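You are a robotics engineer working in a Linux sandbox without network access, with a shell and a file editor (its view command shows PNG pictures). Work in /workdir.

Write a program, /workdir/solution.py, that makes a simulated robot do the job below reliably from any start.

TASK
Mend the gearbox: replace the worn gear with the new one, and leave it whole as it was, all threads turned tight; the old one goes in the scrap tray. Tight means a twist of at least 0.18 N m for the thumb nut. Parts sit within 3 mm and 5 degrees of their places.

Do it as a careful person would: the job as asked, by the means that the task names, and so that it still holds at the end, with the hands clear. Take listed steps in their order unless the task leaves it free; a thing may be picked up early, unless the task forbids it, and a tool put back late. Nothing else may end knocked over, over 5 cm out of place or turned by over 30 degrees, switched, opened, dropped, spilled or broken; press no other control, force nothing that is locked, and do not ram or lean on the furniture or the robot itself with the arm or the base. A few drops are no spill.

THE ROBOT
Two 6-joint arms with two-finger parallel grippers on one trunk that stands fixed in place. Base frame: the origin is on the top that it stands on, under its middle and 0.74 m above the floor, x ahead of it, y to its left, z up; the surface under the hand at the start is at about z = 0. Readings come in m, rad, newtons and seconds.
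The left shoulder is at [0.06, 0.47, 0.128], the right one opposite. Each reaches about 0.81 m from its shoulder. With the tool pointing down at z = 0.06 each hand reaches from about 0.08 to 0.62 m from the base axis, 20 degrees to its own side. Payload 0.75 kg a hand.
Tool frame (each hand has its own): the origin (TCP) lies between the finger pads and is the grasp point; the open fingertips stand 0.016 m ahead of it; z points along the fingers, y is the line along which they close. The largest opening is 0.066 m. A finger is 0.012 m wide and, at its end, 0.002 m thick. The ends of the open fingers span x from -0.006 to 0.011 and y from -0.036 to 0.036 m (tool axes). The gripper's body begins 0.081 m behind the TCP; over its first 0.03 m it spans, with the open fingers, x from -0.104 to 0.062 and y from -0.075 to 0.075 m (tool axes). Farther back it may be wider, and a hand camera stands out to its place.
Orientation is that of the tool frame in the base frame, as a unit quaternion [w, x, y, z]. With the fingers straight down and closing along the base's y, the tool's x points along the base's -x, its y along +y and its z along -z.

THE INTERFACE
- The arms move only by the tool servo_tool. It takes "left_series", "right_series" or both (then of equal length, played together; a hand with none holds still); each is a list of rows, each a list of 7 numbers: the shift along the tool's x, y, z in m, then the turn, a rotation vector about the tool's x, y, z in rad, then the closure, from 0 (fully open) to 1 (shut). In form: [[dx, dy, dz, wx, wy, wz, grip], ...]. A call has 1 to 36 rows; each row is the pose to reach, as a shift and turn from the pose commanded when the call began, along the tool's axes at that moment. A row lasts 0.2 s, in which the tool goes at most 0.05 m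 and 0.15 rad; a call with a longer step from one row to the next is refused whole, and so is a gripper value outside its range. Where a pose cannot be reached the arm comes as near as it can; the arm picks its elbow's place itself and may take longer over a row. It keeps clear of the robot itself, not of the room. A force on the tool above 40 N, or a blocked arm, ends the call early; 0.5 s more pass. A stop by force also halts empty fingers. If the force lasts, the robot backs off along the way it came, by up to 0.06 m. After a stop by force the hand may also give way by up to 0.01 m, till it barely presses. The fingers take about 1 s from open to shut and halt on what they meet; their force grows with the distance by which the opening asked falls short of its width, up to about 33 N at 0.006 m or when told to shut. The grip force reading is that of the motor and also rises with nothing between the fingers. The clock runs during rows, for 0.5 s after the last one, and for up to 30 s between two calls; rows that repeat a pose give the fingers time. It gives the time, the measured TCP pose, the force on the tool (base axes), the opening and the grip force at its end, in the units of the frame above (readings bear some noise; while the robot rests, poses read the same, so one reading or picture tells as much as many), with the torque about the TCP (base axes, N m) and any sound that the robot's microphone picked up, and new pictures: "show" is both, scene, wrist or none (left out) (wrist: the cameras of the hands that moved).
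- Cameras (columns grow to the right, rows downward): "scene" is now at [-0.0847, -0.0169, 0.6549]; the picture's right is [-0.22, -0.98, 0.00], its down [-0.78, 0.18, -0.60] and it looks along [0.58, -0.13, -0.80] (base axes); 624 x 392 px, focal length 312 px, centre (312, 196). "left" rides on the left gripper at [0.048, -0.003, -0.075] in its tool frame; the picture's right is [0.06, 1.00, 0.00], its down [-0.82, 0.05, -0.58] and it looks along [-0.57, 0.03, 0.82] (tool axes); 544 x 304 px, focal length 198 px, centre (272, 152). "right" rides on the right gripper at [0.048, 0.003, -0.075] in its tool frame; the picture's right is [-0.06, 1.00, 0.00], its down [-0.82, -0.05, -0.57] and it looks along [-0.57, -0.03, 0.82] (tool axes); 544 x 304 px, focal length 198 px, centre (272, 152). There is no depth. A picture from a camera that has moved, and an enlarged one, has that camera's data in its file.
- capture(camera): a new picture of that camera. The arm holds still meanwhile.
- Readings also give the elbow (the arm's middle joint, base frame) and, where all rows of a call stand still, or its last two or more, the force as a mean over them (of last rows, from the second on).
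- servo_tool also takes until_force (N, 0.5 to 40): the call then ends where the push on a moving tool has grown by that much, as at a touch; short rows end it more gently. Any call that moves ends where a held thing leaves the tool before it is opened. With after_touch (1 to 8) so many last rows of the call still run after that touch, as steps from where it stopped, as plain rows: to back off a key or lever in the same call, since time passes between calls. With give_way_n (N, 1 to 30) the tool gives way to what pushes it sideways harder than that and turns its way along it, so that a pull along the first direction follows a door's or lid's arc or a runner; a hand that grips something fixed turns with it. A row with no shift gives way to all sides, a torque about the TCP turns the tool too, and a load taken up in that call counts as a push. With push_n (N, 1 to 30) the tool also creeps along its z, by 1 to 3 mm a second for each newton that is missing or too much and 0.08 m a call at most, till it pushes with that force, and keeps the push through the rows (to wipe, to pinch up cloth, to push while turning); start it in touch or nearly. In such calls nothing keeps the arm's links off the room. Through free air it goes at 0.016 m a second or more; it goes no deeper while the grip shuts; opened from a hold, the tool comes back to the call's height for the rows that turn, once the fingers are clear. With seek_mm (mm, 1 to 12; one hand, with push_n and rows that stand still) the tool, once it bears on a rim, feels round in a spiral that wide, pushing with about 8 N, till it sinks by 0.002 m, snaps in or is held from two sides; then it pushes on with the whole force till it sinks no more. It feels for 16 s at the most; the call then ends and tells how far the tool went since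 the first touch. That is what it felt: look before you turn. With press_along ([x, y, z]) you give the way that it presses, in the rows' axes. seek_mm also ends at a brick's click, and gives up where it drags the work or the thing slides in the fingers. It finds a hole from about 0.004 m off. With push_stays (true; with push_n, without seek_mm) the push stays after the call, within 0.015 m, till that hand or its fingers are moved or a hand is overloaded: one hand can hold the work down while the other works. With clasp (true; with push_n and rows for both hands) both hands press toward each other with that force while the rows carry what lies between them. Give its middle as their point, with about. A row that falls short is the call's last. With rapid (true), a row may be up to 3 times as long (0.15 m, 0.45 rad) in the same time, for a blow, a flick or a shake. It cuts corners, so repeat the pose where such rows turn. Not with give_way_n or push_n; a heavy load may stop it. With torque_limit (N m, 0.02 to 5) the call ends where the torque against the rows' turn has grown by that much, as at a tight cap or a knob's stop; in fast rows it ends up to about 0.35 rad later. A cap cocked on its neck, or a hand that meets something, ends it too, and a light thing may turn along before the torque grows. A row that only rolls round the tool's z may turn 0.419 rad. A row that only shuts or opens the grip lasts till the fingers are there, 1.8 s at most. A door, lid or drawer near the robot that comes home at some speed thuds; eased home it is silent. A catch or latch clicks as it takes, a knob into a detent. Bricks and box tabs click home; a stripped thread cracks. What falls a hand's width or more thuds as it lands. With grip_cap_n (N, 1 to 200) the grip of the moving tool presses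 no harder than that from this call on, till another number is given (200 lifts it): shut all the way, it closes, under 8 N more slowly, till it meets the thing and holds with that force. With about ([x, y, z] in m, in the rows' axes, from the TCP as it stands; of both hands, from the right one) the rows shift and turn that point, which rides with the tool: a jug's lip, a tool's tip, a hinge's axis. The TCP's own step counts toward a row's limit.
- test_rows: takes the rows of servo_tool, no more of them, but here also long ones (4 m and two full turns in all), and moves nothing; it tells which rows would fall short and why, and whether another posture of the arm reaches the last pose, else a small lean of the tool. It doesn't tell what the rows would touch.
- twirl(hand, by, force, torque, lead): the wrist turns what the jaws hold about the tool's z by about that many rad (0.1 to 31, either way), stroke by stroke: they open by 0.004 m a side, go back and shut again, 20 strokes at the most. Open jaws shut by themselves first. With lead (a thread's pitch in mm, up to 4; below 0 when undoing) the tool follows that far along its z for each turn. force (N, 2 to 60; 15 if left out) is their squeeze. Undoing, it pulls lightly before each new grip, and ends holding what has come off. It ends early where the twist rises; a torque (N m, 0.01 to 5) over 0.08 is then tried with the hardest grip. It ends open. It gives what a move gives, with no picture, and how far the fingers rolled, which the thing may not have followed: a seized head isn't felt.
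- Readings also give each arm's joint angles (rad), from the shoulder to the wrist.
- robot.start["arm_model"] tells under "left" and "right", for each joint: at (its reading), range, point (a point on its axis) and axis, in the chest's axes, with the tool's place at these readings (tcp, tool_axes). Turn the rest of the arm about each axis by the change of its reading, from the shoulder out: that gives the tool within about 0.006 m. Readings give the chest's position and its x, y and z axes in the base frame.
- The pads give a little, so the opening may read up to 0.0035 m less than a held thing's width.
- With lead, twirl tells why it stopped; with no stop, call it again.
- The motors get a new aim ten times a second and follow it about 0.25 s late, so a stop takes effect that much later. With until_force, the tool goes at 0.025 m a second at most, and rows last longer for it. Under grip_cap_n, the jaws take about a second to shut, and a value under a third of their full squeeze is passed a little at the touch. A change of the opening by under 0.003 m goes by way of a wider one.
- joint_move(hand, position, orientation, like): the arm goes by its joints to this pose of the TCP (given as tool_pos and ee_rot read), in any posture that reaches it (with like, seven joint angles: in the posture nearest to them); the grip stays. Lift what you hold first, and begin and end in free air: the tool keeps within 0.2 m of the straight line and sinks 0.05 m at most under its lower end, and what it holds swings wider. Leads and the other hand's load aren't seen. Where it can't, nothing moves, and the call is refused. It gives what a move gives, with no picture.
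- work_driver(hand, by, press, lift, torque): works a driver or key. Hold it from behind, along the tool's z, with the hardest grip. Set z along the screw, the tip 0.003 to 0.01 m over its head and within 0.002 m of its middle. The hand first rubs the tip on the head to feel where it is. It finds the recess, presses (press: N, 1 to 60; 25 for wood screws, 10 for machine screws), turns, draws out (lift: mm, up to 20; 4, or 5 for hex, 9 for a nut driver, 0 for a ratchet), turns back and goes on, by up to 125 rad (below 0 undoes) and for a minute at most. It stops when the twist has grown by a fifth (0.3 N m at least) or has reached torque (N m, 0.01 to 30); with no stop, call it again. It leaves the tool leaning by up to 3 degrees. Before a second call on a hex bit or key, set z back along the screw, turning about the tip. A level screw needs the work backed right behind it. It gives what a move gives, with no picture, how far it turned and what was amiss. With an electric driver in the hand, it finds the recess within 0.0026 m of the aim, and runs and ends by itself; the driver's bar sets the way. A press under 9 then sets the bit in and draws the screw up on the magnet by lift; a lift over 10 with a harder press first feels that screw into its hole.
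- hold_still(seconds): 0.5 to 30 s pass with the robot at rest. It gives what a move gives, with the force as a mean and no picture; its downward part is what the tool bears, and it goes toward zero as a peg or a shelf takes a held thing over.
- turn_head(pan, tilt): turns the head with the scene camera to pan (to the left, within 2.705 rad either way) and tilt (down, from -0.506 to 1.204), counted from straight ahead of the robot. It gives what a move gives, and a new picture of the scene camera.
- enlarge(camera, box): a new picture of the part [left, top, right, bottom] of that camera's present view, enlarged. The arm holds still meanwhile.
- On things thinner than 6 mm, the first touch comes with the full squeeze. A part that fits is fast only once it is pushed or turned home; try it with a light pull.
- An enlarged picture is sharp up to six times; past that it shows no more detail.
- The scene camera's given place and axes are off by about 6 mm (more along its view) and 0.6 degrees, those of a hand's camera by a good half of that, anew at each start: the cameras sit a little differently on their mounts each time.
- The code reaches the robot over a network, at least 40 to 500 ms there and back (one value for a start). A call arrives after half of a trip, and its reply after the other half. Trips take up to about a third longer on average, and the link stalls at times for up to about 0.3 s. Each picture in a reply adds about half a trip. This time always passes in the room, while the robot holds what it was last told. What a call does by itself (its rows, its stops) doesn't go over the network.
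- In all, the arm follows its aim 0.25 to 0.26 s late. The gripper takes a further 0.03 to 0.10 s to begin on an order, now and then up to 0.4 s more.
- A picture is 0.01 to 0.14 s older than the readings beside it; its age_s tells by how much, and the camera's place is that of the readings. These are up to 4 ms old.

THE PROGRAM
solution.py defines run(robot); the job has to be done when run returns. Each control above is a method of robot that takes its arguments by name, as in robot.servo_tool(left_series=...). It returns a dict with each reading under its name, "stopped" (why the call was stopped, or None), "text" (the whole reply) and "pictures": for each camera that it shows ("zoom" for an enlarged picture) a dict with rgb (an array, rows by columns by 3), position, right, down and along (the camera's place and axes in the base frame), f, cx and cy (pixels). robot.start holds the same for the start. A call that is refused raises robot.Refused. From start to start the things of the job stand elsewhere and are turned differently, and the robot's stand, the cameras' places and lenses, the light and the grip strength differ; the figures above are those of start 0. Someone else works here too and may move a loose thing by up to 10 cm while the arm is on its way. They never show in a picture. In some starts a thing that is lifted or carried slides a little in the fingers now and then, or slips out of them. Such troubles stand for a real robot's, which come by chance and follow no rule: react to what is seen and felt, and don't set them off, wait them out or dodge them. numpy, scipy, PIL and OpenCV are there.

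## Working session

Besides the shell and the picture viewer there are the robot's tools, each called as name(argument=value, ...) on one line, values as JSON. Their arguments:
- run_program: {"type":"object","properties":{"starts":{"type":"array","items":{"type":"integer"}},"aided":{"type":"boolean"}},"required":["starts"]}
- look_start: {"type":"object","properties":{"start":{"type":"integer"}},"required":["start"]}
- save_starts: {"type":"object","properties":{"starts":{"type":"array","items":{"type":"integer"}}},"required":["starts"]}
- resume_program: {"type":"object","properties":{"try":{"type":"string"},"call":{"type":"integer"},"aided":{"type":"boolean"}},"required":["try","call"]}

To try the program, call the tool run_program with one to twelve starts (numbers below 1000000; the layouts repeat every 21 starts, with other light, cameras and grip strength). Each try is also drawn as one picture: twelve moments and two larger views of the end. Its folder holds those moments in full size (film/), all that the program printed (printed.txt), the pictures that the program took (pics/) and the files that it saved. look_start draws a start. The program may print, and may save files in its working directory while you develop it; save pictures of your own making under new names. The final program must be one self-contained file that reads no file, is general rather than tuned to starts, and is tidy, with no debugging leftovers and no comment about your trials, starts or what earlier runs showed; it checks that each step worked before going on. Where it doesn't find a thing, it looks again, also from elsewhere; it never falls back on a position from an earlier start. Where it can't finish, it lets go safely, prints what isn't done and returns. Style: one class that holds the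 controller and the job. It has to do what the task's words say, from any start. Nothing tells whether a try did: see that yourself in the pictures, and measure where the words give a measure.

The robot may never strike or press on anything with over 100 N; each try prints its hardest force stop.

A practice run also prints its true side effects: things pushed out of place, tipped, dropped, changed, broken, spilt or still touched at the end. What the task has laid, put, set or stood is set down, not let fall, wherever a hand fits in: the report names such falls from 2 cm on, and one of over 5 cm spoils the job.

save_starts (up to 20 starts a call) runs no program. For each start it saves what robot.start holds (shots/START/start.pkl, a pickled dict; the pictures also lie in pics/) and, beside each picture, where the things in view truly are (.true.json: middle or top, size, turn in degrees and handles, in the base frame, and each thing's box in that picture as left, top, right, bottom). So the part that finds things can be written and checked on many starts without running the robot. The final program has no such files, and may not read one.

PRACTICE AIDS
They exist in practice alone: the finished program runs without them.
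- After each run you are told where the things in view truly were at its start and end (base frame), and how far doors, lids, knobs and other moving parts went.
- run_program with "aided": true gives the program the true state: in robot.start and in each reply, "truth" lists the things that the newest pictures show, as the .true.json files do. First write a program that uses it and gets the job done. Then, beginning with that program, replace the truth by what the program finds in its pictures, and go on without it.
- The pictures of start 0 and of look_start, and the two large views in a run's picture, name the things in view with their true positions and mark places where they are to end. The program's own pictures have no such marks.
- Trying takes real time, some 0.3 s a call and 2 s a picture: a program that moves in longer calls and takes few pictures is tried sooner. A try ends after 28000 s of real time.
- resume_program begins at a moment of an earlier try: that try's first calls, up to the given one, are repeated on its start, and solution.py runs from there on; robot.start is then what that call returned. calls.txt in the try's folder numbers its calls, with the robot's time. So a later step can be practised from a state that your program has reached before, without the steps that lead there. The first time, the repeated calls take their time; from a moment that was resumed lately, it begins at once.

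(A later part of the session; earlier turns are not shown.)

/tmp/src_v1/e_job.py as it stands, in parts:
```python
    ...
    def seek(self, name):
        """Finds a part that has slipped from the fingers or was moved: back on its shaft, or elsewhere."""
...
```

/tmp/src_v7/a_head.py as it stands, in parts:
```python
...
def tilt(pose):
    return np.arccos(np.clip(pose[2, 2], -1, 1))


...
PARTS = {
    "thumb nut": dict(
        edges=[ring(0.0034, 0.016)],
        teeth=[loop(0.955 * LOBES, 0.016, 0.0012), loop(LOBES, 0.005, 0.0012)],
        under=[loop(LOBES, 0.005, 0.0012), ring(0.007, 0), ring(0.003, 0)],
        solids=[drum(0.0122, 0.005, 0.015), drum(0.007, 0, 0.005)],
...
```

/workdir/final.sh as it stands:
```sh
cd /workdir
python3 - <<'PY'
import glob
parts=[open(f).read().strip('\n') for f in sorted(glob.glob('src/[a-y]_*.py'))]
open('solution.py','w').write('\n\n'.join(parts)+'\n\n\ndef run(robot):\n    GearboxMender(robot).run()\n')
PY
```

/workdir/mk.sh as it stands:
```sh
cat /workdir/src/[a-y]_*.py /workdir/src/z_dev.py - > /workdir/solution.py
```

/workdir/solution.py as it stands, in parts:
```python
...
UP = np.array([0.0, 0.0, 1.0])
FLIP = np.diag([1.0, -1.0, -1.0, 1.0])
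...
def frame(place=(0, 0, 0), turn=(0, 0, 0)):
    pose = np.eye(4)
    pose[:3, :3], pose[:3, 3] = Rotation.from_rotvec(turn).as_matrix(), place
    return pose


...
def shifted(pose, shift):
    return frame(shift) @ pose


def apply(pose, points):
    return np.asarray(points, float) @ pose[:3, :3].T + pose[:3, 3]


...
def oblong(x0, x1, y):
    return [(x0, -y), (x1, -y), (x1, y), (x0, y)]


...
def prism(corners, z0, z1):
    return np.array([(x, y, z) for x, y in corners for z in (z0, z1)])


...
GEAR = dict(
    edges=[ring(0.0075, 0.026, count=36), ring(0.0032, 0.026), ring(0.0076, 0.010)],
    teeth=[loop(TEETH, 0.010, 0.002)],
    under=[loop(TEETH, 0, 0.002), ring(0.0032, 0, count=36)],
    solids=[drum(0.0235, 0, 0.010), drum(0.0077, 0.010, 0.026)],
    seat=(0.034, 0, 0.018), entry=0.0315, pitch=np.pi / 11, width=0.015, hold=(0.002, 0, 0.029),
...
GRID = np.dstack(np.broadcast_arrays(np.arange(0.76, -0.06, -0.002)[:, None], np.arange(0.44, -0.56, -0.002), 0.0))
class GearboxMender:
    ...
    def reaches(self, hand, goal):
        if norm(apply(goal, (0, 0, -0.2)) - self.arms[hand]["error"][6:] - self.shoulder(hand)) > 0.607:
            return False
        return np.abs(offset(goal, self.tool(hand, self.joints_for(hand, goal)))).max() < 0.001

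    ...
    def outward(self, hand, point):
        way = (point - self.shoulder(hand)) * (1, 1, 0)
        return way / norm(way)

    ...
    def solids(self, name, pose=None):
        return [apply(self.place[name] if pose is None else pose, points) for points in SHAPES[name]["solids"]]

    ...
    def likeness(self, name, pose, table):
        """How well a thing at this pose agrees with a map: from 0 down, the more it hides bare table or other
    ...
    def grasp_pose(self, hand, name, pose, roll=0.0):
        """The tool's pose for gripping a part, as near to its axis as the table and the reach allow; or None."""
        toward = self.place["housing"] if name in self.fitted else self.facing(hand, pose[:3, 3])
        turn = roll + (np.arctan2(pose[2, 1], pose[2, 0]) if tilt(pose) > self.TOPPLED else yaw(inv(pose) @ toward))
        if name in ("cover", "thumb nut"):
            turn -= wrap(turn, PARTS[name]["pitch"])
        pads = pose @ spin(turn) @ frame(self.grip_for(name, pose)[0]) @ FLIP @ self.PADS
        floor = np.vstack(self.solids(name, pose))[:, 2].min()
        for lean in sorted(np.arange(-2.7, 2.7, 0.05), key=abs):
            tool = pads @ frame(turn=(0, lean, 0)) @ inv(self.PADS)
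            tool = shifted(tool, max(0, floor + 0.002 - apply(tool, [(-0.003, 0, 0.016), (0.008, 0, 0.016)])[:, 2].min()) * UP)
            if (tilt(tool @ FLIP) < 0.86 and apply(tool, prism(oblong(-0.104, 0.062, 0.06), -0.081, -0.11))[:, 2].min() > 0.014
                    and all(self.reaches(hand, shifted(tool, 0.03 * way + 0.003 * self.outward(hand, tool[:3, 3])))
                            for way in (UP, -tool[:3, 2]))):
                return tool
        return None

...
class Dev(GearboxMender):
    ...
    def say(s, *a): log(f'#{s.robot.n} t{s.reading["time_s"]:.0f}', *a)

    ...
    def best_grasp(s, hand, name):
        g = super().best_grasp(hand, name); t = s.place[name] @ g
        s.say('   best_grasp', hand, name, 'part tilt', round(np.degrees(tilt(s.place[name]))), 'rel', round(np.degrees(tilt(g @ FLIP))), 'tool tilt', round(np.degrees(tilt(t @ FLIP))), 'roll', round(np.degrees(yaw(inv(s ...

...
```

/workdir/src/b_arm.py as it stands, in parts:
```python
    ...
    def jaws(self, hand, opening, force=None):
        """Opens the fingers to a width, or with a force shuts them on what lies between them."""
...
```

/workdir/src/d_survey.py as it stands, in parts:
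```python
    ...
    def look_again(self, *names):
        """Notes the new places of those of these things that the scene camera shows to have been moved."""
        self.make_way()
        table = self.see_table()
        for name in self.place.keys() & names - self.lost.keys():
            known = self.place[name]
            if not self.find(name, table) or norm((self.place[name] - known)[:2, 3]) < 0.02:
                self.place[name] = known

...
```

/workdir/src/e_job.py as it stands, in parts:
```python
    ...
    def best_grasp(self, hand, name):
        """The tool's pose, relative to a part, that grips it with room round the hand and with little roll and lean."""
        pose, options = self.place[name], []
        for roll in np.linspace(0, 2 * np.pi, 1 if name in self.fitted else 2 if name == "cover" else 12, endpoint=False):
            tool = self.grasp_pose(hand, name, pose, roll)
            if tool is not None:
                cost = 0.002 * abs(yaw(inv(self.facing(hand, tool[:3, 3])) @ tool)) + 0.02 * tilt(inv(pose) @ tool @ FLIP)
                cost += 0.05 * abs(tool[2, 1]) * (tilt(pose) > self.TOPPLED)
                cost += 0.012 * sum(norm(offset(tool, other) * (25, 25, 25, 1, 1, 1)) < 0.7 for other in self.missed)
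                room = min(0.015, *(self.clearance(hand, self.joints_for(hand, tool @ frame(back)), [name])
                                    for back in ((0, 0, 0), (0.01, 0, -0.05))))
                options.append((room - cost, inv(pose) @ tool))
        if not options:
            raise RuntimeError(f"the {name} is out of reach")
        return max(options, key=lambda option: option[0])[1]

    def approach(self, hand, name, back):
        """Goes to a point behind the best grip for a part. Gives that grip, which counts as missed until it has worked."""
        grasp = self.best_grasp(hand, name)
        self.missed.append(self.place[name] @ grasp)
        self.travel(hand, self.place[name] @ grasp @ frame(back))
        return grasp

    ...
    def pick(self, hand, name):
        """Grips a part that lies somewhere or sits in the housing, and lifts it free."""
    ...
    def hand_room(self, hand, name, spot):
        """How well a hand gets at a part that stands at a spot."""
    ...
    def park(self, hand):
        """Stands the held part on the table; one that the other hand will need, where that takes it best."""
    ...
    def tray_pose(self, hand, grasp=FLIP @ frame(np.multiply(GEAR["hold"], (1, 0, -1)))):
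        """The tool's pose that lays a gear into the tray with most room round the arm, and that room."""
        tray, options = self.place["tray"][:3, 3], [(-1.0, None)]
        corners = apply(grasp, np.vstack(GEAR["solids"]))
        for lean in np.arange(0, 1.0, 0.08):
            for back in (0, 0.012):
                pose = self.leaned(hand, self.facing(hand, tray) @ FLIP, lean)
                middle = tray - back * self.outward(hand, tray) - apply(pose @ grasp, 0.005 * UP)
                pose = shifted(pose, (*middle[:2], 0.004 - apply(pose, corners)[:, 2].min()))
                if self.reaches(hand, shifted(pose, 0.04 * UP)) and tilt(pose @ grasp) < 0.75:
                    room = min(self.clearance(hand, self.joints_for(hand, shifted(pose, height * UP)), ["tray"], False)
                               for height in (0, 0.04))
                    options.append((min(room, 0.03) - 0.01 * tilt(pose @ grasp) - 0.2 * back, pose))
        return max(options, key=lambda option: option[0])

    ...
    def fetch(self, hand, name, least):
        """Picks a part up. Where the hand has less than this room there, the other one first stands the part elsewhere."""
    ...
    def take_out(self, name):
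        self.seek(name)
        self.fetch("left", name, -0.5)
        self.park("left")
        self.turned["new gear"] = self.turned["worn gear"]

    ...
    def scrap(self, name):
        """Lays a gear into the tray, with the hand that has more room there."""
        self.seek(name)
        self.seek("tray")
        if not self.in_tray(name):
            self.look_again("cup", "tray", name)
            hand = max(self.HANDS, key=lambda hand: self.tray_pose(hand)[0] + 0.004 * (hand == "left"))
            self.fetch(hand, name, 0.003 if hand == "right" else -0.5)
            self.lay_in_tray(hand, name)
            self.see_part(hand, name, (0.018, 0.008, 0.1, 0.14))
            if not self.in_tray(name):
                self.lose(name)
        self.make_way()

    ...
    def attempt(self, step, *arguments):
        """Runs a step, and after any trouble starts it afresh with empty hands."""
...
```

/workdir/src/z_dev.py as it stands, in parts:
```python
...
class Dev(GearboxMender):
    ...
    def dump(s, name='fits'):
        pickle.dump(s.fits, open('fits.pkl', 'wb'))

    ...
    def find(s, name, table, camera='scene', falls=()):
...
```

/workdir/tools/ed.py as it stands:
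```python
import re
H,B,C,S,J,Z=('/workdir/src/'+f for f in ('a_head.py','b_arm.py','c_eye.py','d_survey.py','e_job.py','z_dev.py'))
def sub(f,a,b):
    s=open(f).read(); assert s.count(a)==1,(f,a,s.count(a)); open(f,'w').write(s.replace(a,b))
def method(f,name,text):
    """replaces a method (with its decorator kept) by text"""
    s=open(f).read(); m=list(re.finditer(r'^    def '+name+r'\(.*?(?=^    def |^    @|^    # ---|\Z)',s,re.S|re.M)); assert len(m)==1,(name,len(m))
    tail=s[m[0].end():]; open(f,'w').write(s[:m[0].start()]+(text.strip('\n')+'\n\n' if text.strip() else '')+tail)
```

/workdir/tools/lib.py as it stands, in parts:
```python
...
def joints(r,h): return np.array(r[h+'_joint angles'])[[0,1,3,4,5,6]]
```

View /workdir/runs/043_start44/film.png

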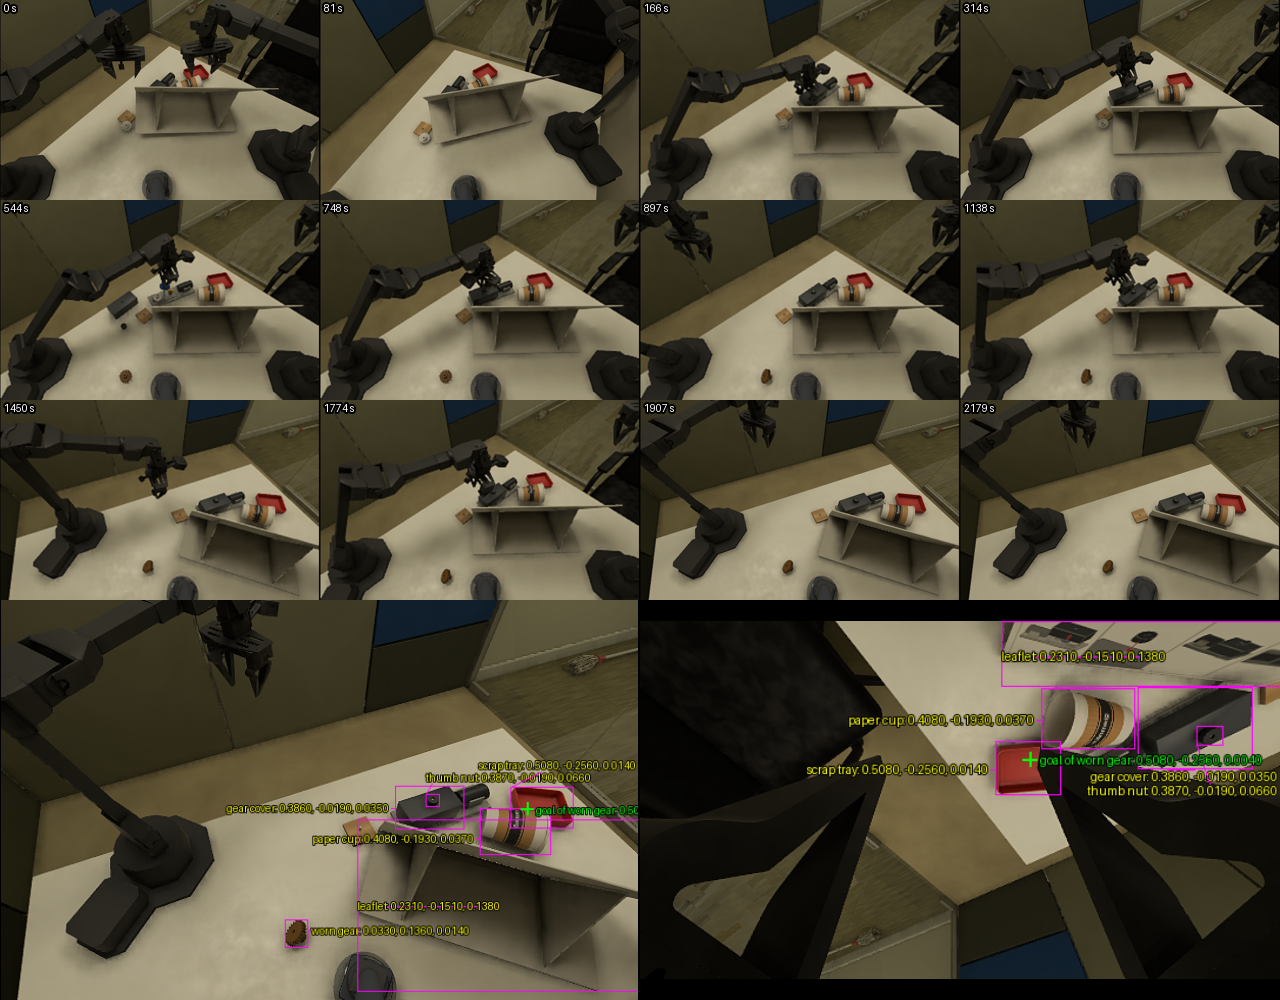

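```bash
cd /workdir && sed -n 480,612p runs/043_start44/log.txt | grep -v "truth \(drive\|thumb\|gear\|blue\|paper\|leaf\)" | cut -c1-190
```

```text
#487 t845 STEP scrap worn gear
#487 t845    route left 27 top 240 to [390.   408.81 240.  ]
#490 t851    identify scene tray [ 506.95 -259.86   -0.  ] [ 502.37 -257.36   -2.78] 106 tilt 0 0.75
#491 t851    identify scene worn gear [ 28.17 149.99  -0.  ] [ 27.1  149.93   4.04] -6 tilt 0 0.81
#491 t851    tray_pose left -1000 False
#491 t851    tray_pose right 30 0
#492 t856    best_grasp right worn gear part tilt 0 rel 9 tool tilt 9 roll 0
#492 t856    route right 17 top 343 to [ 32.66 126.92  77.13]
#496 t868    fit worn gear [ 2.09  0.19 -0.52] [ 0.02  0.2  -0.04] 0.89
#497 t868    fit worn gear [7.6  0.7  1.08] [ 0.17 -0.8  -4.41] 0.72
#498 t871    best_grasp right worn gear part tilt 1 rel 11 tool tilt 12 roll 0
#498 t871    route right 20 top 78 to [ 30.96 146.85  49.82]
#500 t873    fit worn gear [-0.9   1.    0.97] [-0.01 -0.38 -0.09] 0.71
#503 t877    settle 3 [ 0.3  -0.59 -0.13] [-0.62  0.25 -0.29]
#504 t877    fit worn gear [-0.39  0.09 -1.33] [-0.13  0.35 -0.03] 0.72
#504 t877    settle 0 [ 0.43 -0.31  1.2 ] [-0.27  0.37 -0.27]
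#506 t882    tray_pose right 30 14
#506 t882    route right 23 top 256 to [ 498.27 -257.24   75.87]
   #507 STOP stopped in row 11 (right hand): the held thing left the tool; the commanded pose is now the measured one
   #507 ['heard: thud']
#507 t886 TROUBLE RuntimeError('the worn gear has left the fingers')
      truth worn gear [0.033, 0.136, 0.014] -59.0 134
#507 t886 RECOVER
#508 t888 STEP scrap worn gear
#508 t888    route right 22 top 340 to [ 390.   -408.99  340.  ]
#512 t898    route left 61 top 243 to [ 37.03 237.59 140.  ]
#515 t904    identify left worn gear [ 34.26 129.62  -0.  ] [ 33.53 132.2   13.73] 5 tilt 40 0.28
#516 t904    identify left worn gear [ 34.26 129.62  -0.  ] [ 33.33 144.14  28.03] 4 tilt 132 0.6
#516 t904    FIND left worn gear 0.6046396395905564
      truth worn gear [0.033, 0.136, 0.014] -59.0 134
#516 t904    route left 95 top 140 to [-61.39 211.88 140.  ]
#519 t926    identify left worn gear [ 44.56 136.97  -0.  ] [ 41.54 136.86   5.48] -1 tilt 26 0.22
#520 t926    identify left worn gear [ 44.56 136.97  -0.  ] [ 31.74 148.45  25.55] 48 tilt 135 0.79
#520 t926    FIND left worn gear 0.7911904761904762
      truth worn gear [0.033, 0.136, 0.014] -59.0 134
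#520 t926 SOUGHT worn gear [ 31.74 148.45  25.55] tilt 135 fitted None
      truth worn gear [0.033, 0.136, 0.014] -59.0 134
#520 t926    route left 37 top 240 to [390.   408.81 240.  ]
#523 t940    identify scene tray [ 506.95 -259.86   -0.  ] [ 498.77 -257.01    1.29] 106 tilt 1 0.74
#524 t940    identify scene worn gear [ 394.48 -230.11   -0.  ] [ 407.69 -221.11    8.16] -1 tilt 16 0.29
#525 t940    identify scene worn gear [ 396.45 -184.81   -0.  ] [ 383.6  -177.04    4.46] -7 tilt 14 0.26
#526 t940    identify scene worn gear [ 441.75 -186.78   -0.  ] [ 453.62 -205.68    2.42] 3 tilt 1 0.41
#527 t940    identify scene worn gear [ 28.17 149.99  -0.  ] [ 24.44 142.4    6.95] 1 tilt 24 0.19
#527 t940    tray_pose left -1000 False
#527 t940    tray_pose right 28 0
#528 t958    best_grasp right worn gear part tilt 1 rel 0 tool tilt 1 roll 60
#528 t958    route right 50 top 332 to [ 453.27 -213.97   81.39]
#530 t962    fit worn gear [-9.49 16.87  0.46] [-2.13  4.54  1.67] 0.16
#530 t962    fit worn gear [ 7.31 -9.9  -8.49] [-4.29  2.14 -0.32] 0.18
#530 t962    fit worn gear [ -8.86 -12.93  13.69] [ 9.95 -0.63  5.78] 0.17
#530 t962 TROUBLE RuntimeError('the worn gear is not where it was')
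      truth worn gear [0.033, 0.136, 0.014] -59.0 134
#530 t962 RECOVER
#531 t965 STEP scrap worn gear
#531 t965    route right 54 top 340 to [ 390.   -408.99  340.  ]
#534 t972    route right 46 top 342 to [ 321.56 -280.89  140.  ]
#537 t976    identify right worn gear [ 415.53 -174.49   -0.  ] [ 420.74 -159.18    9.14] 5 tilt 10 0.28
#538 t976    identify right worn gear [ 417.44 -130.65   -0.  ] [ 433.14 -152.24   -0.61] 5 tilt 0 0.27
#539 t976    identify right worn gear [ 470.7  -161.05   10.  ] [ 462.67 -151.02   20.81] 6 tilt 1 0.28
#540 t976    identify right worn gear [ 415.53 -174.49   -0.  ] [ 431.97 -152.75   28.09] 5 tilt 180 0.3
#541 t976    identify right worn gear [ 417.44 -130.65   -0.  ] [ 441.58 -148.28   24.83] 88 tilt 159 0.31
#541 t976    FIND right worn gear 0.0
      truth worn gear [0.033, 0.136, 0.014] -59.0 134
#541 t976    route right 44 top 140 to [ 406.06 -337.53  139.99]
#544 t1016    identify right worn gear [ 425.16 -189.75   -0.  ] [ 431.65 -172.12    1.18] 0 tilt 0 0.08
#545 t1016    identify right worn gear [ 390.88 -115.48   -0.  ] [ 404.73 -126.25    4.17] -3 tilt 24 0.17
#546 t1016    identify right worn gear [ 431.55 -116.3    10.  ] [ 425.67 -120.05    3.84] -8 tilt 21 0.14
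#547 t1016    identify right worn gear [ 425.16 -189.75   -0.  ] [ 447.61 -175.75   18.58] 3 tilt 24 0.09
#548 t1016    identify right worn gear [ 390.88 -115.48   -0.  ] [ 412.89 -119.6    24.84] -17 tilt 171 0.21
#548 t1016    FIND right worn gear 0.0
      truth worn gear [0.033, 0.136, 0.014] -59.0 134
#548 t1016    route right 29 top 140 to [ 294.21 -182.91  139.99]
#551 t1059    identify right worn gear [ 461.95 -175.31   -0.  ] [ 454.09 -183.89    5.74] 5 tilt 25 0.31
#552 t1059    identify right worn gear [ 461.95 -175.31   -0.  ] [ 451.13 -184.4    11.23] 1 tilt 23 0.3
#552 t1059    FIND right worn gear 0.0
      truth worn gear [0.033, 0.136, 0.014] -59.0 134
#553 t1078    route right 38 top 145 to [ 420.41 -227.99  139.99]
#556 t1082    identify right worn gear [ 448.47 -181.65   -0.  ] [ 418.18 -167.96    8.98] 15 tilt 23 0.3
#557 t1082    identify right worn gear [ 404.7  -179.74   -0.  ] [ 411.59 -169.81    7.8 ] 5 tilt 24 0.28
#558 t1082    identify right worn gear [ 448.47 -181.65   -0.  ] [ 436.86 -159.98   25.44] -3 tilt 173 0.3
#559 t1082    identify right worn gear [ 404.7  -179.74   -0.  ] [ 397.18 -180.89   22.22] -94 tilt 124 0.34
#559 t1082    FIND right worn gear 0.0
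      truth worn gear [0.033, 0.136, 0.014] -59.0 134
#559 t1082    route right 73 top 340 to [ 390.   -408.99  340.  ]
#561 t1125    route left 63 top 231 to [338.91  42.93 140.  ]
#564 t1130    identify left worn gear [361.87   4.28  21.25] [379.25  -0.05  46.75] -4 tilt 14 -0.14
#565 t1130    identify left worn gear [ 409.05 -249.64   -0.  ] [ 407.87 -268.88   10.26] -6 tilt 24 0.25
#566 t1130    identify left worn gear [ 445.23 -274.4    -0.  ] [ 456.78 -291.61    3.66] -1 tilt 1 0.27
#567 t1130    identify left worn gear [ 414.76 -325.82   -0.  ] [ 426.64 -321.23    7.16] 8 tilt 14 0.26
#568 t1130    identify left worn gear [ 447.14 -356.29   -0.  ] [ 464.96 -341.48    3.19] 10 tilt 22 0.26
#569 t1130    identify left worn gear [371.85  -5.54  16.25] [384.51 -17.85  38.02] 4 tilt 25 -0.13
#570 t1130    identify left worn gear [ 409.05 -249.64   -0.  ] [ 398.77 -261.68   19.61] -15 tilt 45 0.25
#571 t1130    identify left worn gear [ 445.23 -274.4    -0.  ] [ 458.05 -276.59   26.37] -98 tilt 119 0.29
#572 t1130    identify left worn gear [371.85  -5.54  16.25] [381.99 -31.04  58.14] -16 tilt 83 -0.11
#572 t1130    FIND left worn gear 0.0
      truth worn gear [0.033, 0.136, 0.014] -59.0 134
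#572 t1130    route left 62 top 240 to [390.   408.81 240.  ]
#575 t1209    identify scene worn gear [ 402.36 -230.11   -0.  ] [ 414.77 -222.2     7.93] -12 tilt 13 0.37
#576 t1209    identify scene worn gear [ 427.96 -188.75   -0.  ] [ 419.95 -196.08    6.15] 6 tilt 19 0.31
#577 t1209    identify scene worn gear [ 382.67 -182.84   -0.  ] [ 360.41 -180.      6.33] -2 tilt 34 0.19
#578 t1209    identify scene worn gear [ 465.38 -214.35   -0.  ] [ 453.9  -225.15    5.76] 6 tilt 13 0.36
#579 t1209    identify scene worn gear [ 402.36 -230.11   -0.  ] [ 427.74 -218.31   24.47] 39 tilt 85 0.3
#580 t1209    identify scene worn gear [ 427.96 -188.75   -0.  ] [ 437.75 -196.05   18.92] 13 tilt 65 0.33
#580 t1209    FIND scene worn gear 0.0
      truth worn gear [0.033, 0.136, 0.014] -59.0 134
#582 t1209    identify scene worn gear [ 410.17 -222.69   -0.  ] [ 411.   -218.88    7.54] 5 tilt 20 0.34
#583 t1209    identify scene worn gear [ 418.05 -177.39   -0.  ] [ 412.33 -182.54    7.56] 1 tilt 28 0.31
#584 t1209    identify scene worn gear [ 372.75 -179.36   -0.  ] [ 363.74 -177.11    6.71] -7 tilt 27 0.28
#585 t1209    identify scene worn gear [ 455.46 -202.99   -0.  ] [ 449.79 -201.11   -0.8 ] -5 tilt 0 0.38
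#586 t1209    identify scene worn gear [ 410.17 -222.69   -0.  ] [ 409.83 -218.66   24.79] -64 tilt 85 0.32
#587 t1209    identify scene worn gear [ 418.05 -177.39   -0.  ] [ 422.07 -180.86   24.15] 80 tilt 130 0.37
#587 t1209    FIND scene worn gear 0.0
      truth worn gear [0.033, 0.136, 0.014] -59.0 134
#589 t1209    identify scene worn gear [ 406.21 -233.65   -0.  ] [ 414.62 -224.33    7.92] 0 tilt 13 0.32
#590 t1209    identify scene worn gear [ 408.18 -188.35   -0.  ] [ 420.43 -201.97    9.29] -1 tilt 13 0.28
#591 t1209    identify scene worn gear [ 453.47 -192.29   -0.  ] [ 449.79 -193.35    6.12] -3 tilt 11 0.34
#592 t1209    identify scene worn gear [ 406.21 -233.65   -0.  ] [ 398.05 -223.49   21.26] -57 tilt 116 0.28
#593 t1209    identify scene worn gear [ 408.18 -188.35   -0.  ] [ 422.5  -207.19   27.82] 1 tilt 168 0.32
#593 t1209    FIND scene worn gear 0.0
```

```bash
cd /workdir && cat > /tmp/e3.py <<'EOF'
exec(open('/workdir/tools/ed.py').read())
sub(S,'''            if not self.find(name, table) or norm((self.place[name] - known)[:2, 3]) < 0.02:
''','''            if self.find(name, table) < 0.55 or not 0.02 < norm((self.place[name] - known)[:2, 3]) < 0.15:
''')
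sub(J,'''            self.fetch(hand, name, 0.003 if hand == "right" else -0.5)
''','''            self.fetch(hand, name, -0.5 if hand == "left" else 0.003 if tilt(self.place[name]) < self.TOPPLED else 0.035)
''')
EOF
python3 /tmp/e3.py; grep -h "identify scene cup" runs/0{31,32,33,37,39,40,43}_*/log.txt | awk '{print $NF}' | sort -n | tr '\n' ' '; echo;  grep -h "identify scene tray" runs/0{31,32,33,37,39,40,43}_*/log.txt | awk '{print $NF}' | sort -n | tr '\n' ' '; sed -n 505,510p runs/043_start44/calls.txt
cat > tools/r44.txt <<'EOF'


def run(robot):
    s = Dev(robot, '/workdir/runs/043_start44/state_put_back.pkl')
    s.troubles = (RuntimeError, np.linalg.LinAlgError, robot.Refused)
    for a in s.arms.values(): a['lag'] = np.zeros(6)
    s.pan = None; s.TRIES = 4
    try:
        s.jaws('right', 0.066)
        s.lost['worn gear'] = np.array([0.03, 0.12, 0.1]); s.place.pop('worn gear')
        s.attempt(s.scrap, 'worn gear')
    finally: s.dump()
EOF
sh mk.sh < tools/r44.txt
```

```text
0.12 0.16 0.18 0.19 0.21 0.23 0.24 0.26 0.26 0.27 0.28 0.28 0.29 0.3 0.31 0.33 0.41 0.42 0.43 0.48 0.55 0.62 0.62 0.62 0.63 0.64 0.65 0.65 0.68 0.68 0.68 0.69 0.71 0.71 0.73 0.73 0.75 0.76 0.78 0.79 0.8 0.8 0.8 0.8 
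0.74 0.75 0.75 0.76 0.78 0.8 0.81 0.81 0.81 0.82 0.82 0.82 0.82 0.83 0.86 0.86 0.86 0.86 0.86 0.86 0.86 0.87 0.87 0.87 0.87 0.87 0.88 0.88 0.88 0.88 0.88 0.89 0.89 505 880.1 s servo_tool
506 882.1 s servo_tool
507 885.9 s servo_tool
508 887.5 s servo_tool
509 894.4 s servo_tool
510 896.6 s servo_tool
```

```bash
cd /workdir && cat > /tmp/e4.py <<'EOF'
exec(open('/workdir/tools/ed.py').read())
sub(S,'''            known = self.place[name]
            if self.find(name, table) < 0.55 or not 0.02''','''            known, least = self.place[name], 0.55 if name in PARTS else 0.4
            if self.find(name, table) < least or not 0.02''')
EOF
python3 /tmp/e4.py; sh mk.sh < tools/r44.txt; for f in runs/0{31,32,33,37,39,40,43}_*/log.txt; do grep -H "identify scene cup" $f | awk '$NF<0.6' | grep -v "start2/\|start44/" | cut -c1-170; done
```

```text
runs/031_start31/log.txt:#12 t12    identify scene cup [249.35 -42.58  -0.  ] [268.46 -46.85  -0.39] 0 tilt 3 0.55
runs/032_start10/log.txt:#382 t708    identify scene cup [ 485.13 -377.54   -0.  ] [ 481.47 -407.22    1.93] 0 tilt 1 0.33
runs/032_start10/log.txt:#383 t708    identify scene cup [246.75 -36.75  -0.  ] [262.02 -38.54   0.64] 0 tilt 1 0.48
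runs/032_start10/log.txt:#384 t708    identify scene cup [ 533.54 -306.78   -0.  ] [ 546.38 -344.23    1.15] 0 tilt 1 0.24
runs/032_start10/log.txt:#385 t708    identify scene cup [ 581.96 -236.01   -0.  ] [ 612.09 -209.46    2.18] 0 tilt 1 0.16
runs/032_start3/log.txt:#12 t12    identify scene cup [ 506.35 -342.39   -0.  ] [ 524.29 -349.37    1.16] 0 tilt 1 0.28
runs/032_start3/log.txt:#13 t12    identify scene cup [ 554.77 -271.63   -0.  ] [ 552.91 -284.94    0.99] 0 tilt 0 0.31
runs/032_start3/log.txt:#14 t12    identify scene cup [241.9  -35.12  -0.  ] [258.84 -36.1    0.39] 0 tilt 1 0.42
runs/032_start3/log.txt:#15 t12    identify scene cup [ 457.93 -413.16   -0.  ] [ 469.26 -397.52   -0.09] 0 tilt 0 0.43
runs/032_start3/log.txt:#381 t581    identify scene cup [ 516.59 -348.26   -0.  ] [ 538.41 -352.99    0.85] 0 tilt 1 0.3
runs/032_start3/log.txt:#382 t581    identify scene cup [ 565.01 -277.49   -0.  ] [ 566.96 -288.81    0.8 ] 0 tilt 0 0.28
runs/032_start3/log.txt:#383 t581    identify scene cup [ 352.7  -186.24   -0.  ] [ 323.92 -169.55   -1.6 ] 0 tilt 0 0.29
runs/032_start3/log.txt:#384 t581    identify scene cup [ 468.17 -419.02   -0.  ] [ 482.85 -402.15   -0.53] 0 tilt 1 0.41
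```

resume_program(try="043_start44", call=507, aided=true)

```text
start 44: the program crashed; ended at 1327 s after 137 calls; force stops 0; side effects: none; picture: runs/044_start44/film.png
truly, at the start (base frame, m): gear middle [0.242, 0.105, 0.021], turned -134.0 degrees; gear cover middle [0.389, -0.021, 0.035], turned 135.0 degrees; thumb nut middle [0.389, -0.021, 0.066], turned 135.0 degrees; scrap tray top [0.507, -0.256, 0.004], turned 106.0 degrees; leaflet middle [0.261, -0.163, 0.166], turned 88.0 degrees; paper cup middle [0.408, -0.193, 0.037], turned -176.0 degrees; drive housing middle [0.419, -0.05, 0.036], turned 135.0 degrees; scrap tray middle [0.507, -0.256, 0.014], turned 106.0 degrees
truly, at the end (base frame, m): gear cover middle [0.386, -0.019, 0.035], turned 134.0 degrees; thumb nut middle [0.387, -0.019, 0.066], turned 60.0 degrees; worn gear middle [0.094, -0.042, 0.014], turned 58.0 degrees; scrap tray top [0.507, -0.256, 0.004], turned 106.0 degrees; paper cup middle [0.408, -0.193, 0.037], turned -176.0 degrees; scrap tray middle [0.507, -0.256, 0.014], turned 106.0 degrees; leaflet middle [0.231, -0.151, 0.138], turned 95.0 degrees
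Trying again, as the worn gear is not where it was.
Trying again, as the right arm has no free way.
Trying again, as the worn gear has left the fingers.
Traceback (most recent call last):
  File "solution.py", line 1955, in run
    s.attempt(s.scrap, 'worn gear')
    ~~~~~~~~~^^^^^^^^^^^^^^^^^^^^^^
  File "solution.py", line 1944, in attempt
    r = super().attempt(logged, *a); s.keep(step.__name__ + ''.join(map(str, a[:1])).replace(' ', '')); return r
  File "solution.py", line 1712, in attempt
    return step(*arguments)
  File "solution.py", line 1939, in logged
    try: return step(*a)
                ~~~~^^^^
  File "solution.py", line 1677, in scrap
    self.fetch(hand, name, -0.5 if hand == "left" else 0.003 if tilt(self.place[name]) < self.TOPPLED else 0.035)
    ~~~~~~~~~~^^^^^^^^^^^^^^^^^^^^^^^^^^^^^^^^^^^^^^^^^^^^^^^^^^^^^^^^^^^^^^^^^^^^^^^^^^^^^^^^^^^^^^^^^^^^^^^^^^^
  File "solution.py", line 1639, in fetch
    self.pick(self.other(hand), name)
    ~~~~~~~~~^^^^^^^^^^^^^^^^^^^^^^^^
  File "solution.py", line 1200, in pick
    grasp = self.approach(hand, name, (0, 0, -0.02))
  File "solution.py", line 1177, in approach
    self.travel(hand, self.place[name] @ grasp @ frame(back))
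    ~~~~~~~~~~~^^^^^^^^^^^^^^^^^^^^^^^^^^^^^^^^^^^^^^^^^^^^^^
  File "solution.py", line 1841, in travel
    super().travel(hand, goal)
    ~~~~~~~~~~~~~~^^^^^^^^^^^^
  File "solution.py", line 477, in travel
    raise RuntimeError(f"the {hand} arm has no free way")
RuntimeError: the left arm has no free way
```

```bash
cd /workdir; cat runs/044_start44/log.txt | grep -v "truth \(drive\|thumb\|gear\|blue\|paper\|leaf\)" | grep -v identify | cut -c1-170
```

```text
#1 t888 STEP scrap worn gear
#1 t888    route right 22 top 340 to [ 390.   -408.99  340.  ]
#5 t899    route left 61 top 242 to [ 37.03 237.59 140.  ]
#9 t905    FIND left worn gear 0.6343681317581129
      truth worn gear [0.033, 0.136, 0.014] -59.0 134
#9 t905 SOUGHT worn gear [ 33.07 144.31  27.57] tilt 135 fitted None
      truth worn gear [0.033, 0.136, 0.014] -59.0 134
#9 t905    route left 60 top 240 to [390.   408.81 240.  ]
#16 t927    tray_pose left -1000 False
#16 t927    tray_pose right 30 0
#17 t944    best_grasp left worn gear part tilt 135 rel 92 tool tilt 43 roll 1
#17 t944    route left 6 top 231 to [ 31.45 118.85  44.58]
#20 t952    fit worn gear [-0.01  2.48  1.86] [ 1.7   0.72 -0.51] 0.52
#20 t952    fit worn gear [-0.04  2.46  1.89] [2.16 1.02 0.19] 0.58
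#20 t952    fit worn gear [-1.05  2.09  2.65] [3.51 1.64 1.09] 0.71
#28 t962    settle 8 [ 6.21 -6.29 43.48] [-9.97  2.23 -1.49]
#29 t962    fit worn gear [-0.03  0.06 -0.15] [ 0.19 -0.01  0.05] 0.76
#37 t971    settle 8 [ 7.11 -4.15 37.98] [-10.4    2.67  -1.01]
#39 t975 TROUBLE RuntimeError('the worn gear is not where it was')
      truth worn gear [0.033, 0.136, 0.014] -59.0 134
#39 t975 RECOVER
#41 t978 STEP scrap worn gear
#41 t978    route left 30 top 240 to [390.   408.81 240.  ]
#44 t987    route left 60 top 240 to [ 37.03 237.59 140.  ]
#48 t992    FIND left worn gear 0.5888095238095239
      truth worn gear [0.033, 0.136, 0.014] -59.0 134
#48 t992    route left 94 top 140 to [-61.39 211.88 140.  ]
#52 t1014    FIND left worn gear 0.7673809523809523
      truth worn gear [0.033, 0.136, 0.014] -59.0 134
#52 t1014 SOUGHT worn gear [ 32.63 147.87  24.76] tilt 135 fitted None
      truth worn gear [0.033, 0.136, 0.014] -59.0 134
#52 t1014    route left 36 top 240 to [390.   408.81 240.  ]
#59 t1029    tray_pose left -1000 False
#59 t1029    tray_pose right 30 0
#60 t1046    best_grasp left worn gear part tilt 135 rel 117 tool tilt 18 roll -173
#60 t1046    route left 24 top 232 to [ 33.06 137.11  50.39]
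#65 t1063    settle 1 [-0.22 -0.53 -0.39] [ 0.02 -0.09 -0.19]
#66 t1063    settle 0 [-0.22 -0.53 -0.39] [ 0.02 -0.09 -0.19]
#70 t1069    route left 18 top 241 to [391.38 136.56  43.84]
#73 t1087    grasp worn gear [-1.94 -0.04  6.03] axis [51.    0.21] gap 0.046 False
#78 t1094    route left 28 top 240 to [390.   408.81 240.  ]
#81 t1100    route left 96 top 243 to [308.09 230.24 140.  ]
#85 t1104    FIND left worn gear 0.0
      truth worn gear [0.369, 0.168, 0.014] 163.0 134
#85 t1104    route left 44 top 140 to [267.16 137.12 139.99]
#91 t1125    FIND left worn gear 0.5856499194472642
      truth worn gear [0.369, 0.168, 0.014] 163.0 134
#91 t1125    route left 40 top 140 to [399.74 274.37 139.99]
#97 t1169    FIND left worn gear 0.0
      truth worn gear [0.369, 0.168, 0.014] 163.0 134
#97 t1169 SOUGHT worn gear [372.09 164.6   23.84] tilt 134 fitted None
      truth worn gear [0.369, 0.168, 0.014] 163.0 134
#97 t1169    route left 126 top 240 to [390.   408.81 240.  ]
#99 t1212    best_grasp right worn gear part tilt 134 rel 120 tool tilt 49 roll -82
#99 t1212    route right -13 top 332 to [356.4  149.83  41.04]
#99 t1212 TROUBLE RuntimeError('the right arm has no free way')
      truth worn gear [0.369, 0.168, 0.014] 163.0 134
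#99 t1212 RECOVER
#99 t1212 STEP scrap worn gear
#105 t1212    tray_pose left -1000 False
#105 t1212    tray_pose right 30 0
#106 t1227    best_grasp left worn gear part tilt 134 rel 86 tool tilt 48 roll -2
#106 t1227    route left 13 top 244 to [355.06 182.41  41.82]
#110 t1235    settle 2 [ 0.78 -0.06  0.18] [0.1  0.2  0.15]
#111 t1235    settle 0 [ 0.78 -0.06  0.18] [0.1  0.2  0.15]
#115 t1241    route left 23 top 268 to [ 60.   175.93  42.67]
   #117 STOP stopped in row 12 (left hand): the held thing left the tool; the commanded pose is now the measured one
   #117 ['heard: thud']
#117 t1253 TROUBLE RuntimeError('the worn gear has left the fingers')
      truth worn gear [0.095, -0.045, 0.015] 46.0 133
#117 t1253 RECOVER
#119 t1256 STEP scrap worn gear
#119 t1256    route left 27 top 240 to [390.   408.81 240.  ]
#123 t1266    route left 23 top 250 to [ 77.58  50.86 249.99]
#129 t1272    FIND left worn gear 0.7197619047619048
      truth worn gear [0.094, -0.042, 0.014] 58.0 134
#129 t1272 SOUGHT worn gear [ 86.04 -45.8   24.05] tilt 135 fitted None
      truth worn gear [0.094, -0.042, 0.014] 58.0 134
#129 t1272    route left 26 top 242 to [390.   408.81 240.  ]
#136 t1311    tray_pose left -1000 False
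#136 t1311    tray_pose right 30 0
#137 t1327    best_grasp left worn gear part tilt 135 rel 120 tool tilt 49 roll -35
#137 t1327    route left -11 top 240 to [ 75.89 -26.78  41.25]
#137 t1327 TROUBLE RuntimeError('the left arm has no free way')
      truth worn gear [0.094, -0.042, 0.014] 58.0 134
```

View /workdir/runs/044_start44/film.png

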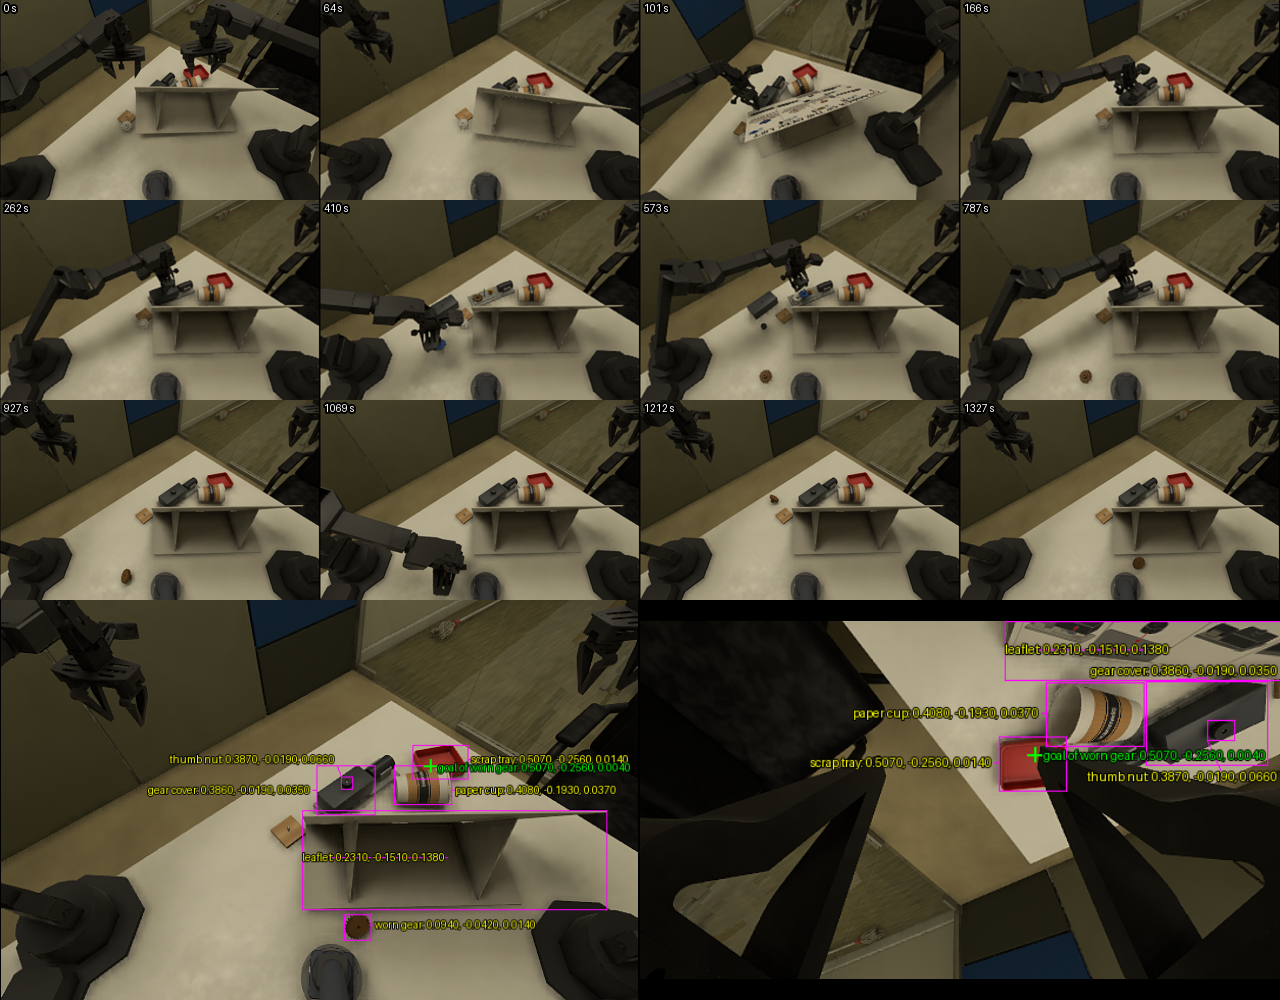

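```bash
cd /workdir && cat > /tmp/e5.py <<'EOF'
exec(open('/workdir/tools/ed.py').read())
sub(J,'''        """The tool's pose, relative to a part, that grips it with room round the hand and with little roll and lean."""
        pose, options = self.place[name], []
''','''        """The grip on a part with most room round the hand and least roll and lean.

        Gives its merit, and the tool's pose relative to the part or None."""
        pose, options = self.place[name], [(-1.0, None)]
''')
sub(J,'''        if not options:
            raise RuntimeError(f"the {name} is out of reach")
        return max(options, key=lambda option: option[0])[1]
''','''        return max(options, key=lambda option: option[0])
''')
sub(J,'''        grasp = self.best_grasp(hand, name)
''','''        _, grasp = self.best_grasp(hand, name)
        if grasp is None:
            raise RuntimeError(f"the {name} is out of reach")
''')
method(J,'fetch','''
    def fetch(self, hand, name, least=-0.5):
        """Picks a part up. The other hand first stands it elsewhere if this one has less than the least room there,
        or if the part has toppled and the other hand gets at it much better."""
        other = self.other(hand)
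        if tilt(self.place[name]) > self.TOPPLED:
            relay = self.best_grasp(hand, name)[0] < self.best_grasp(other, name)[0] - 0.015
        else:
            room, rather = (self.hand_room(side, name, self.place[name][:3, 3]) for side in (hand, other))
            relay = room < min(least, rather)
        if relay and name not in self.fitted:
            self.pick(other, name)
            self.park(other)
            self.seek(name)
        self.pick(hand, name)
''')
s=open(J).read().replace('self.fetch("left", name, -0.5)','self.fetch("left", name)'); open(J,'w').write(s)
sub(J,'''-0.5 if hand == "left" else 0.003 if tilt(self.place[name]) < self.TOPPLED else 0.035)''','''0.003 if hand == "right" else -0.5)''')
sub(J,'''        corners = apply(grasp, np.vstack(GEAR["solids"]))
''','''        corners, askew = apply(grasp, np.vstack(GEAR["solids"])), tilt(FLIP @ grasp) > 0.75
''')
sub(J,'''                if self.reaches(hand, shifted(pose, 0.04 * UP)) and tilt(pose @ grasp) < 0.75:
''','''                if self.reaches(hand, shifted(pose, 0.04 * UP)) and (askew or tilt(pose @ grasp) < 0.75):
''')
sub(Z,'''        g = super().best_grasp(hand, name); t = s.place[name] @ g
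''','''        r = super().best_grasp(hand, name); g = r[1]
        if g is None: s.say('   best_grasp', hand, name, None); return r
        t = s.place[name] @ g
''')
sub(Z,'''@ t)))); return g''','''@ t))), round(r[0] * 1e3)); return r''')
EOF
python3 /tmp/e5.py; sh final.sh; awk 'length>125{print FILENAME": "FNR": "length": "$0}' solution.py; sed -n '/def tray_pose/,/def in_tray/p' src/e_job.py
```

```text
solution.py: 793: 129:             bars = (np.eye(int(2 * size)), np.eye(int(2 * size))[::-1], np.ones((1, int(3 * size))), np.ones((int(3 * size), 1)))
solution.py: 800: 131:             ray = GRID[row, column] + np.outer(np.arange(0.12, shape["middle"] - 1e-6, -0.001), (eye - GRID[row, column]) / eye[2])
solution.py: 855: 126:             return pose, share + self.likeness(name, pose, table) - 0.03 * np.sum(tilt(pose) > np.array([0.12, self.TOPPLED]))
solution.py: 1149: 127:             tool = shifted(tool, max(0, floor + 0.002 - apply(tool, [(-0.003, 0, 0.016), (0.008, 0, 0.016)])[:, 2].min()) * UP)
solution.py: 1150: 127:             if (tilt(tool @ FLIP) < 0.86 and apply(tool, prism(oblong(-0.104, 0.062, 0.06), -0.081, -0.11))[:, 2].min() > 0.014
solution.py: 1182: 130:         """Goes the last bit to the grip on a toppled part. If the fingertips meet its support, the part lies that much higher."""
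solution.py: 1289: 126:                     options.append((min(room + 0.015, self.hand_room(self.other(hand), name, spot)) if relay else room, spot))
solution.py: 1338: 126:         return self.reaches("left", shifted(housing @ frame(0.132 * UP) @ FLIP, spare * self.outward("left", housing[:3, 3])))
solution.py: 1588: 128:         """Measures the housing with the empty hand, coming the way that the cover will, so with the same play in the joints."""
    def tray_pose(self, hand, grasp=FLIP @ frame(np.multiply(GEAR["hold"], (1, 0, -1)))):
        """The tool's pose that lays a gear into the tray with most room round the arm, and that room."""
        tray, options = self.place["tray"][:3, 3], [(-1.0, None)]
        corners, askew = apply(grasp, np.vstack(GEAR["solids"])), tilt(FLIP @ grasp) > 0.75
        for lean in np.arange(0, 1.0, 0.08):
            for back in (0, 0.012):
                pose = self.leaned(hand, self.facing(hand, tray) @ FLIP, lean)
                middle = tray - back * self.outward(hand, tray) - apply(pose @ grasp, 0.005 * UP)
                pose = shifted(pose, (*middle[:2], 0.004 - apply(pose, corners)[:, 2].min()))
                if self.reaches(hand, shifted(pose, 0.04 * UP)) and (askew or tilt(pose @ grasp) < 0.75):
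                    room = min(self.clearance(hand, self.joints_for(hand, shifted(pose, height * UP)), ["tray"], False)
                               for height in (0, 0.04))
                    options.append((min(room, 0.03) - 0.01 * tilt(pose @ grasp) - 0.2 * back, pose))
        return max(options, key=lambda option: option[0])

    def lay_in_tray(self, hand, name):
        for seen in (False, True):
            room, goal = self.tray_pose(hand, self.held[hand][1])
            if room < -0.012:
                raise RuntimeError("the tray is out of reach")
            self.travel(hand, shifted(goal, 0.04 * UP))
            self.see_grasp(hand)
            if not seen:
                self.see_tray(hand)
        self.set_down(hand, goal)
        self.rest(name, 0.003)

    def in_tray(self, name):
```

```bash
cd /workdir && cat > /tmp/e6.py <<'EOF'
exec(open('/workdir/tools/ed.py').read())
method(J,'in_tray','''
    def in_tray(self, name):
        corners = np.vstack(self.solids(name, inv(self.place["tray"]) @ self.place[name]))
        return np.all(np.abs(corners.mean(0)[:2]) < (0.045, 0.035)) and corners[:, 2].min() < 0.02
''')
sub(S,'''            bars = (np.eye(int(2 * size)), np.eye(int(2 * size))[::-1], np.ones((1, int(3 * size))), np.ones((int(3 * size), 1)))
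            score -= np.max([cv2.morphologyEx(score, cv2.MORPH_OPEN, bar.astype(np.uint8)) for bar in bars], axis=0)
''','''            slant, straight = np.eye(int(2 * size)), np.ones((1, int(3 * size)))
            score -= np.max([cv2.morphologyEx(score, cv2.MORPH_OPEN, bar.astype(np.uint8))
                             for bar in (slant, slant[::-1], straight, straight.T)], axis=0)
''')
sub(S,'''            ray = GRID[row, column] + np.outer(np.arange(0.12, shape["middle"] - 1e-6, -0.001), (eye - GRID[row, column]) / eye[2])
''','''            foot = GRID[row, column]
            ray = foot + np.outer(np.arange(0.12, shape["middle"] - 1e-6, -0.001), (eye - foot) / eye[2])
''')
sub(S,'''            return pose, share + self.likeness(name, pose, table) - 0.03 * np.sum(tilt(pose) > np.array([0.12, self.TOPPLED]))
''','''            share -= 0.03 * np.sum(tilt(pose) > np.array([0.12, self.TOPPLED]))
            return pose, share + self.likeness(name, pose, table)
''')
sub(J,'''            tool = shifted(tool, max(0, floor + 0.002 - apply(tool, [(-0.003, 0, 0.016), (0.008, 0, 0.016)])[:, 2].min()) * UP)
            if (tilt(tool @ FLIP) < 0.86 and apply(tool, prism(oblong(-0.104, 0.062, 0.06), -0.081, -0.11))[:, 2].min() > 0.014
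''','''            tool = shifted(tool, max(0, floor + 0.002 - apply(tool, tips)[:, 2].min()) * UP)
            if (tilt(tool @ FLIP) < 0.86 and apply(tool, body)[:, 2].min() > 0.014
''')
sub(J,'''        floor = np.vstack(self.solids(name, pose))[:, 2].min()
''','''        floor = np.vstack(self.solids(name, pose))[:, 2].min()
        tips, body = [(-0.003, 0, 0.016), (0.008, 0, 0.016)], prism(oblong(-0.104, 0.062, 0.06), -0.081, -0.11)
''')
sub(J,'''Goes the last bit to the grip on a toppled part. If the fingertips meet its support, the part lies that much higher.''','''Goes the last bit to the grip on a toppled part. If the fingertips meet its support, it lies that much higher.''')
sub(J,'''                    options.append((min(room + 0.015, self.hand_room(self.other(hand), name, spot)) if relay else room, spot))
''','''                    merit = min(room + 0.015, self.hand_room(self.other(hand), name, spot)) if relay else room
                    options.append((merit, spot))
''')
sub(J,'''        return self.reaches("left", shifted(housing @ frame(0.132 * UP) @ FLIP, spare * self.outward("left", housing[:3, 3])))
''','''        above = housing @ frame(0.132 * UP) @ FLIP
        return self.reaches("left", shifted(above, spare * self.outward("left", housing[:3, 3])))
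''')
sub(J,'''Measures the housing with the empty hand, coming the way that the cover will, so with the same play in the joints.''','''Measures the housing with the empty hand, coming the way the cover will, so with the same play in the joints.''')
EOF
python3 /tmp/e6.py; sh final.sh; awk 'length>125{print FILENAME": "FNR": "length}' solution.py; python3 -m pyflakes solution.py 2>&1 | head; python3 -c "
import solution"; rm -rf __pycache__; cp -r src /tmp/src_v8; cp solution.py /tmp/final_v2.py; for n in 2000 2003 2006 2008 2010 2012; do echo -n "$n:$((n%21)) "; done
```

```text
python3.13: No module named pyflakes
2000:5 2003:8 2006:11 2008:13 2010:15 2012:17 
```

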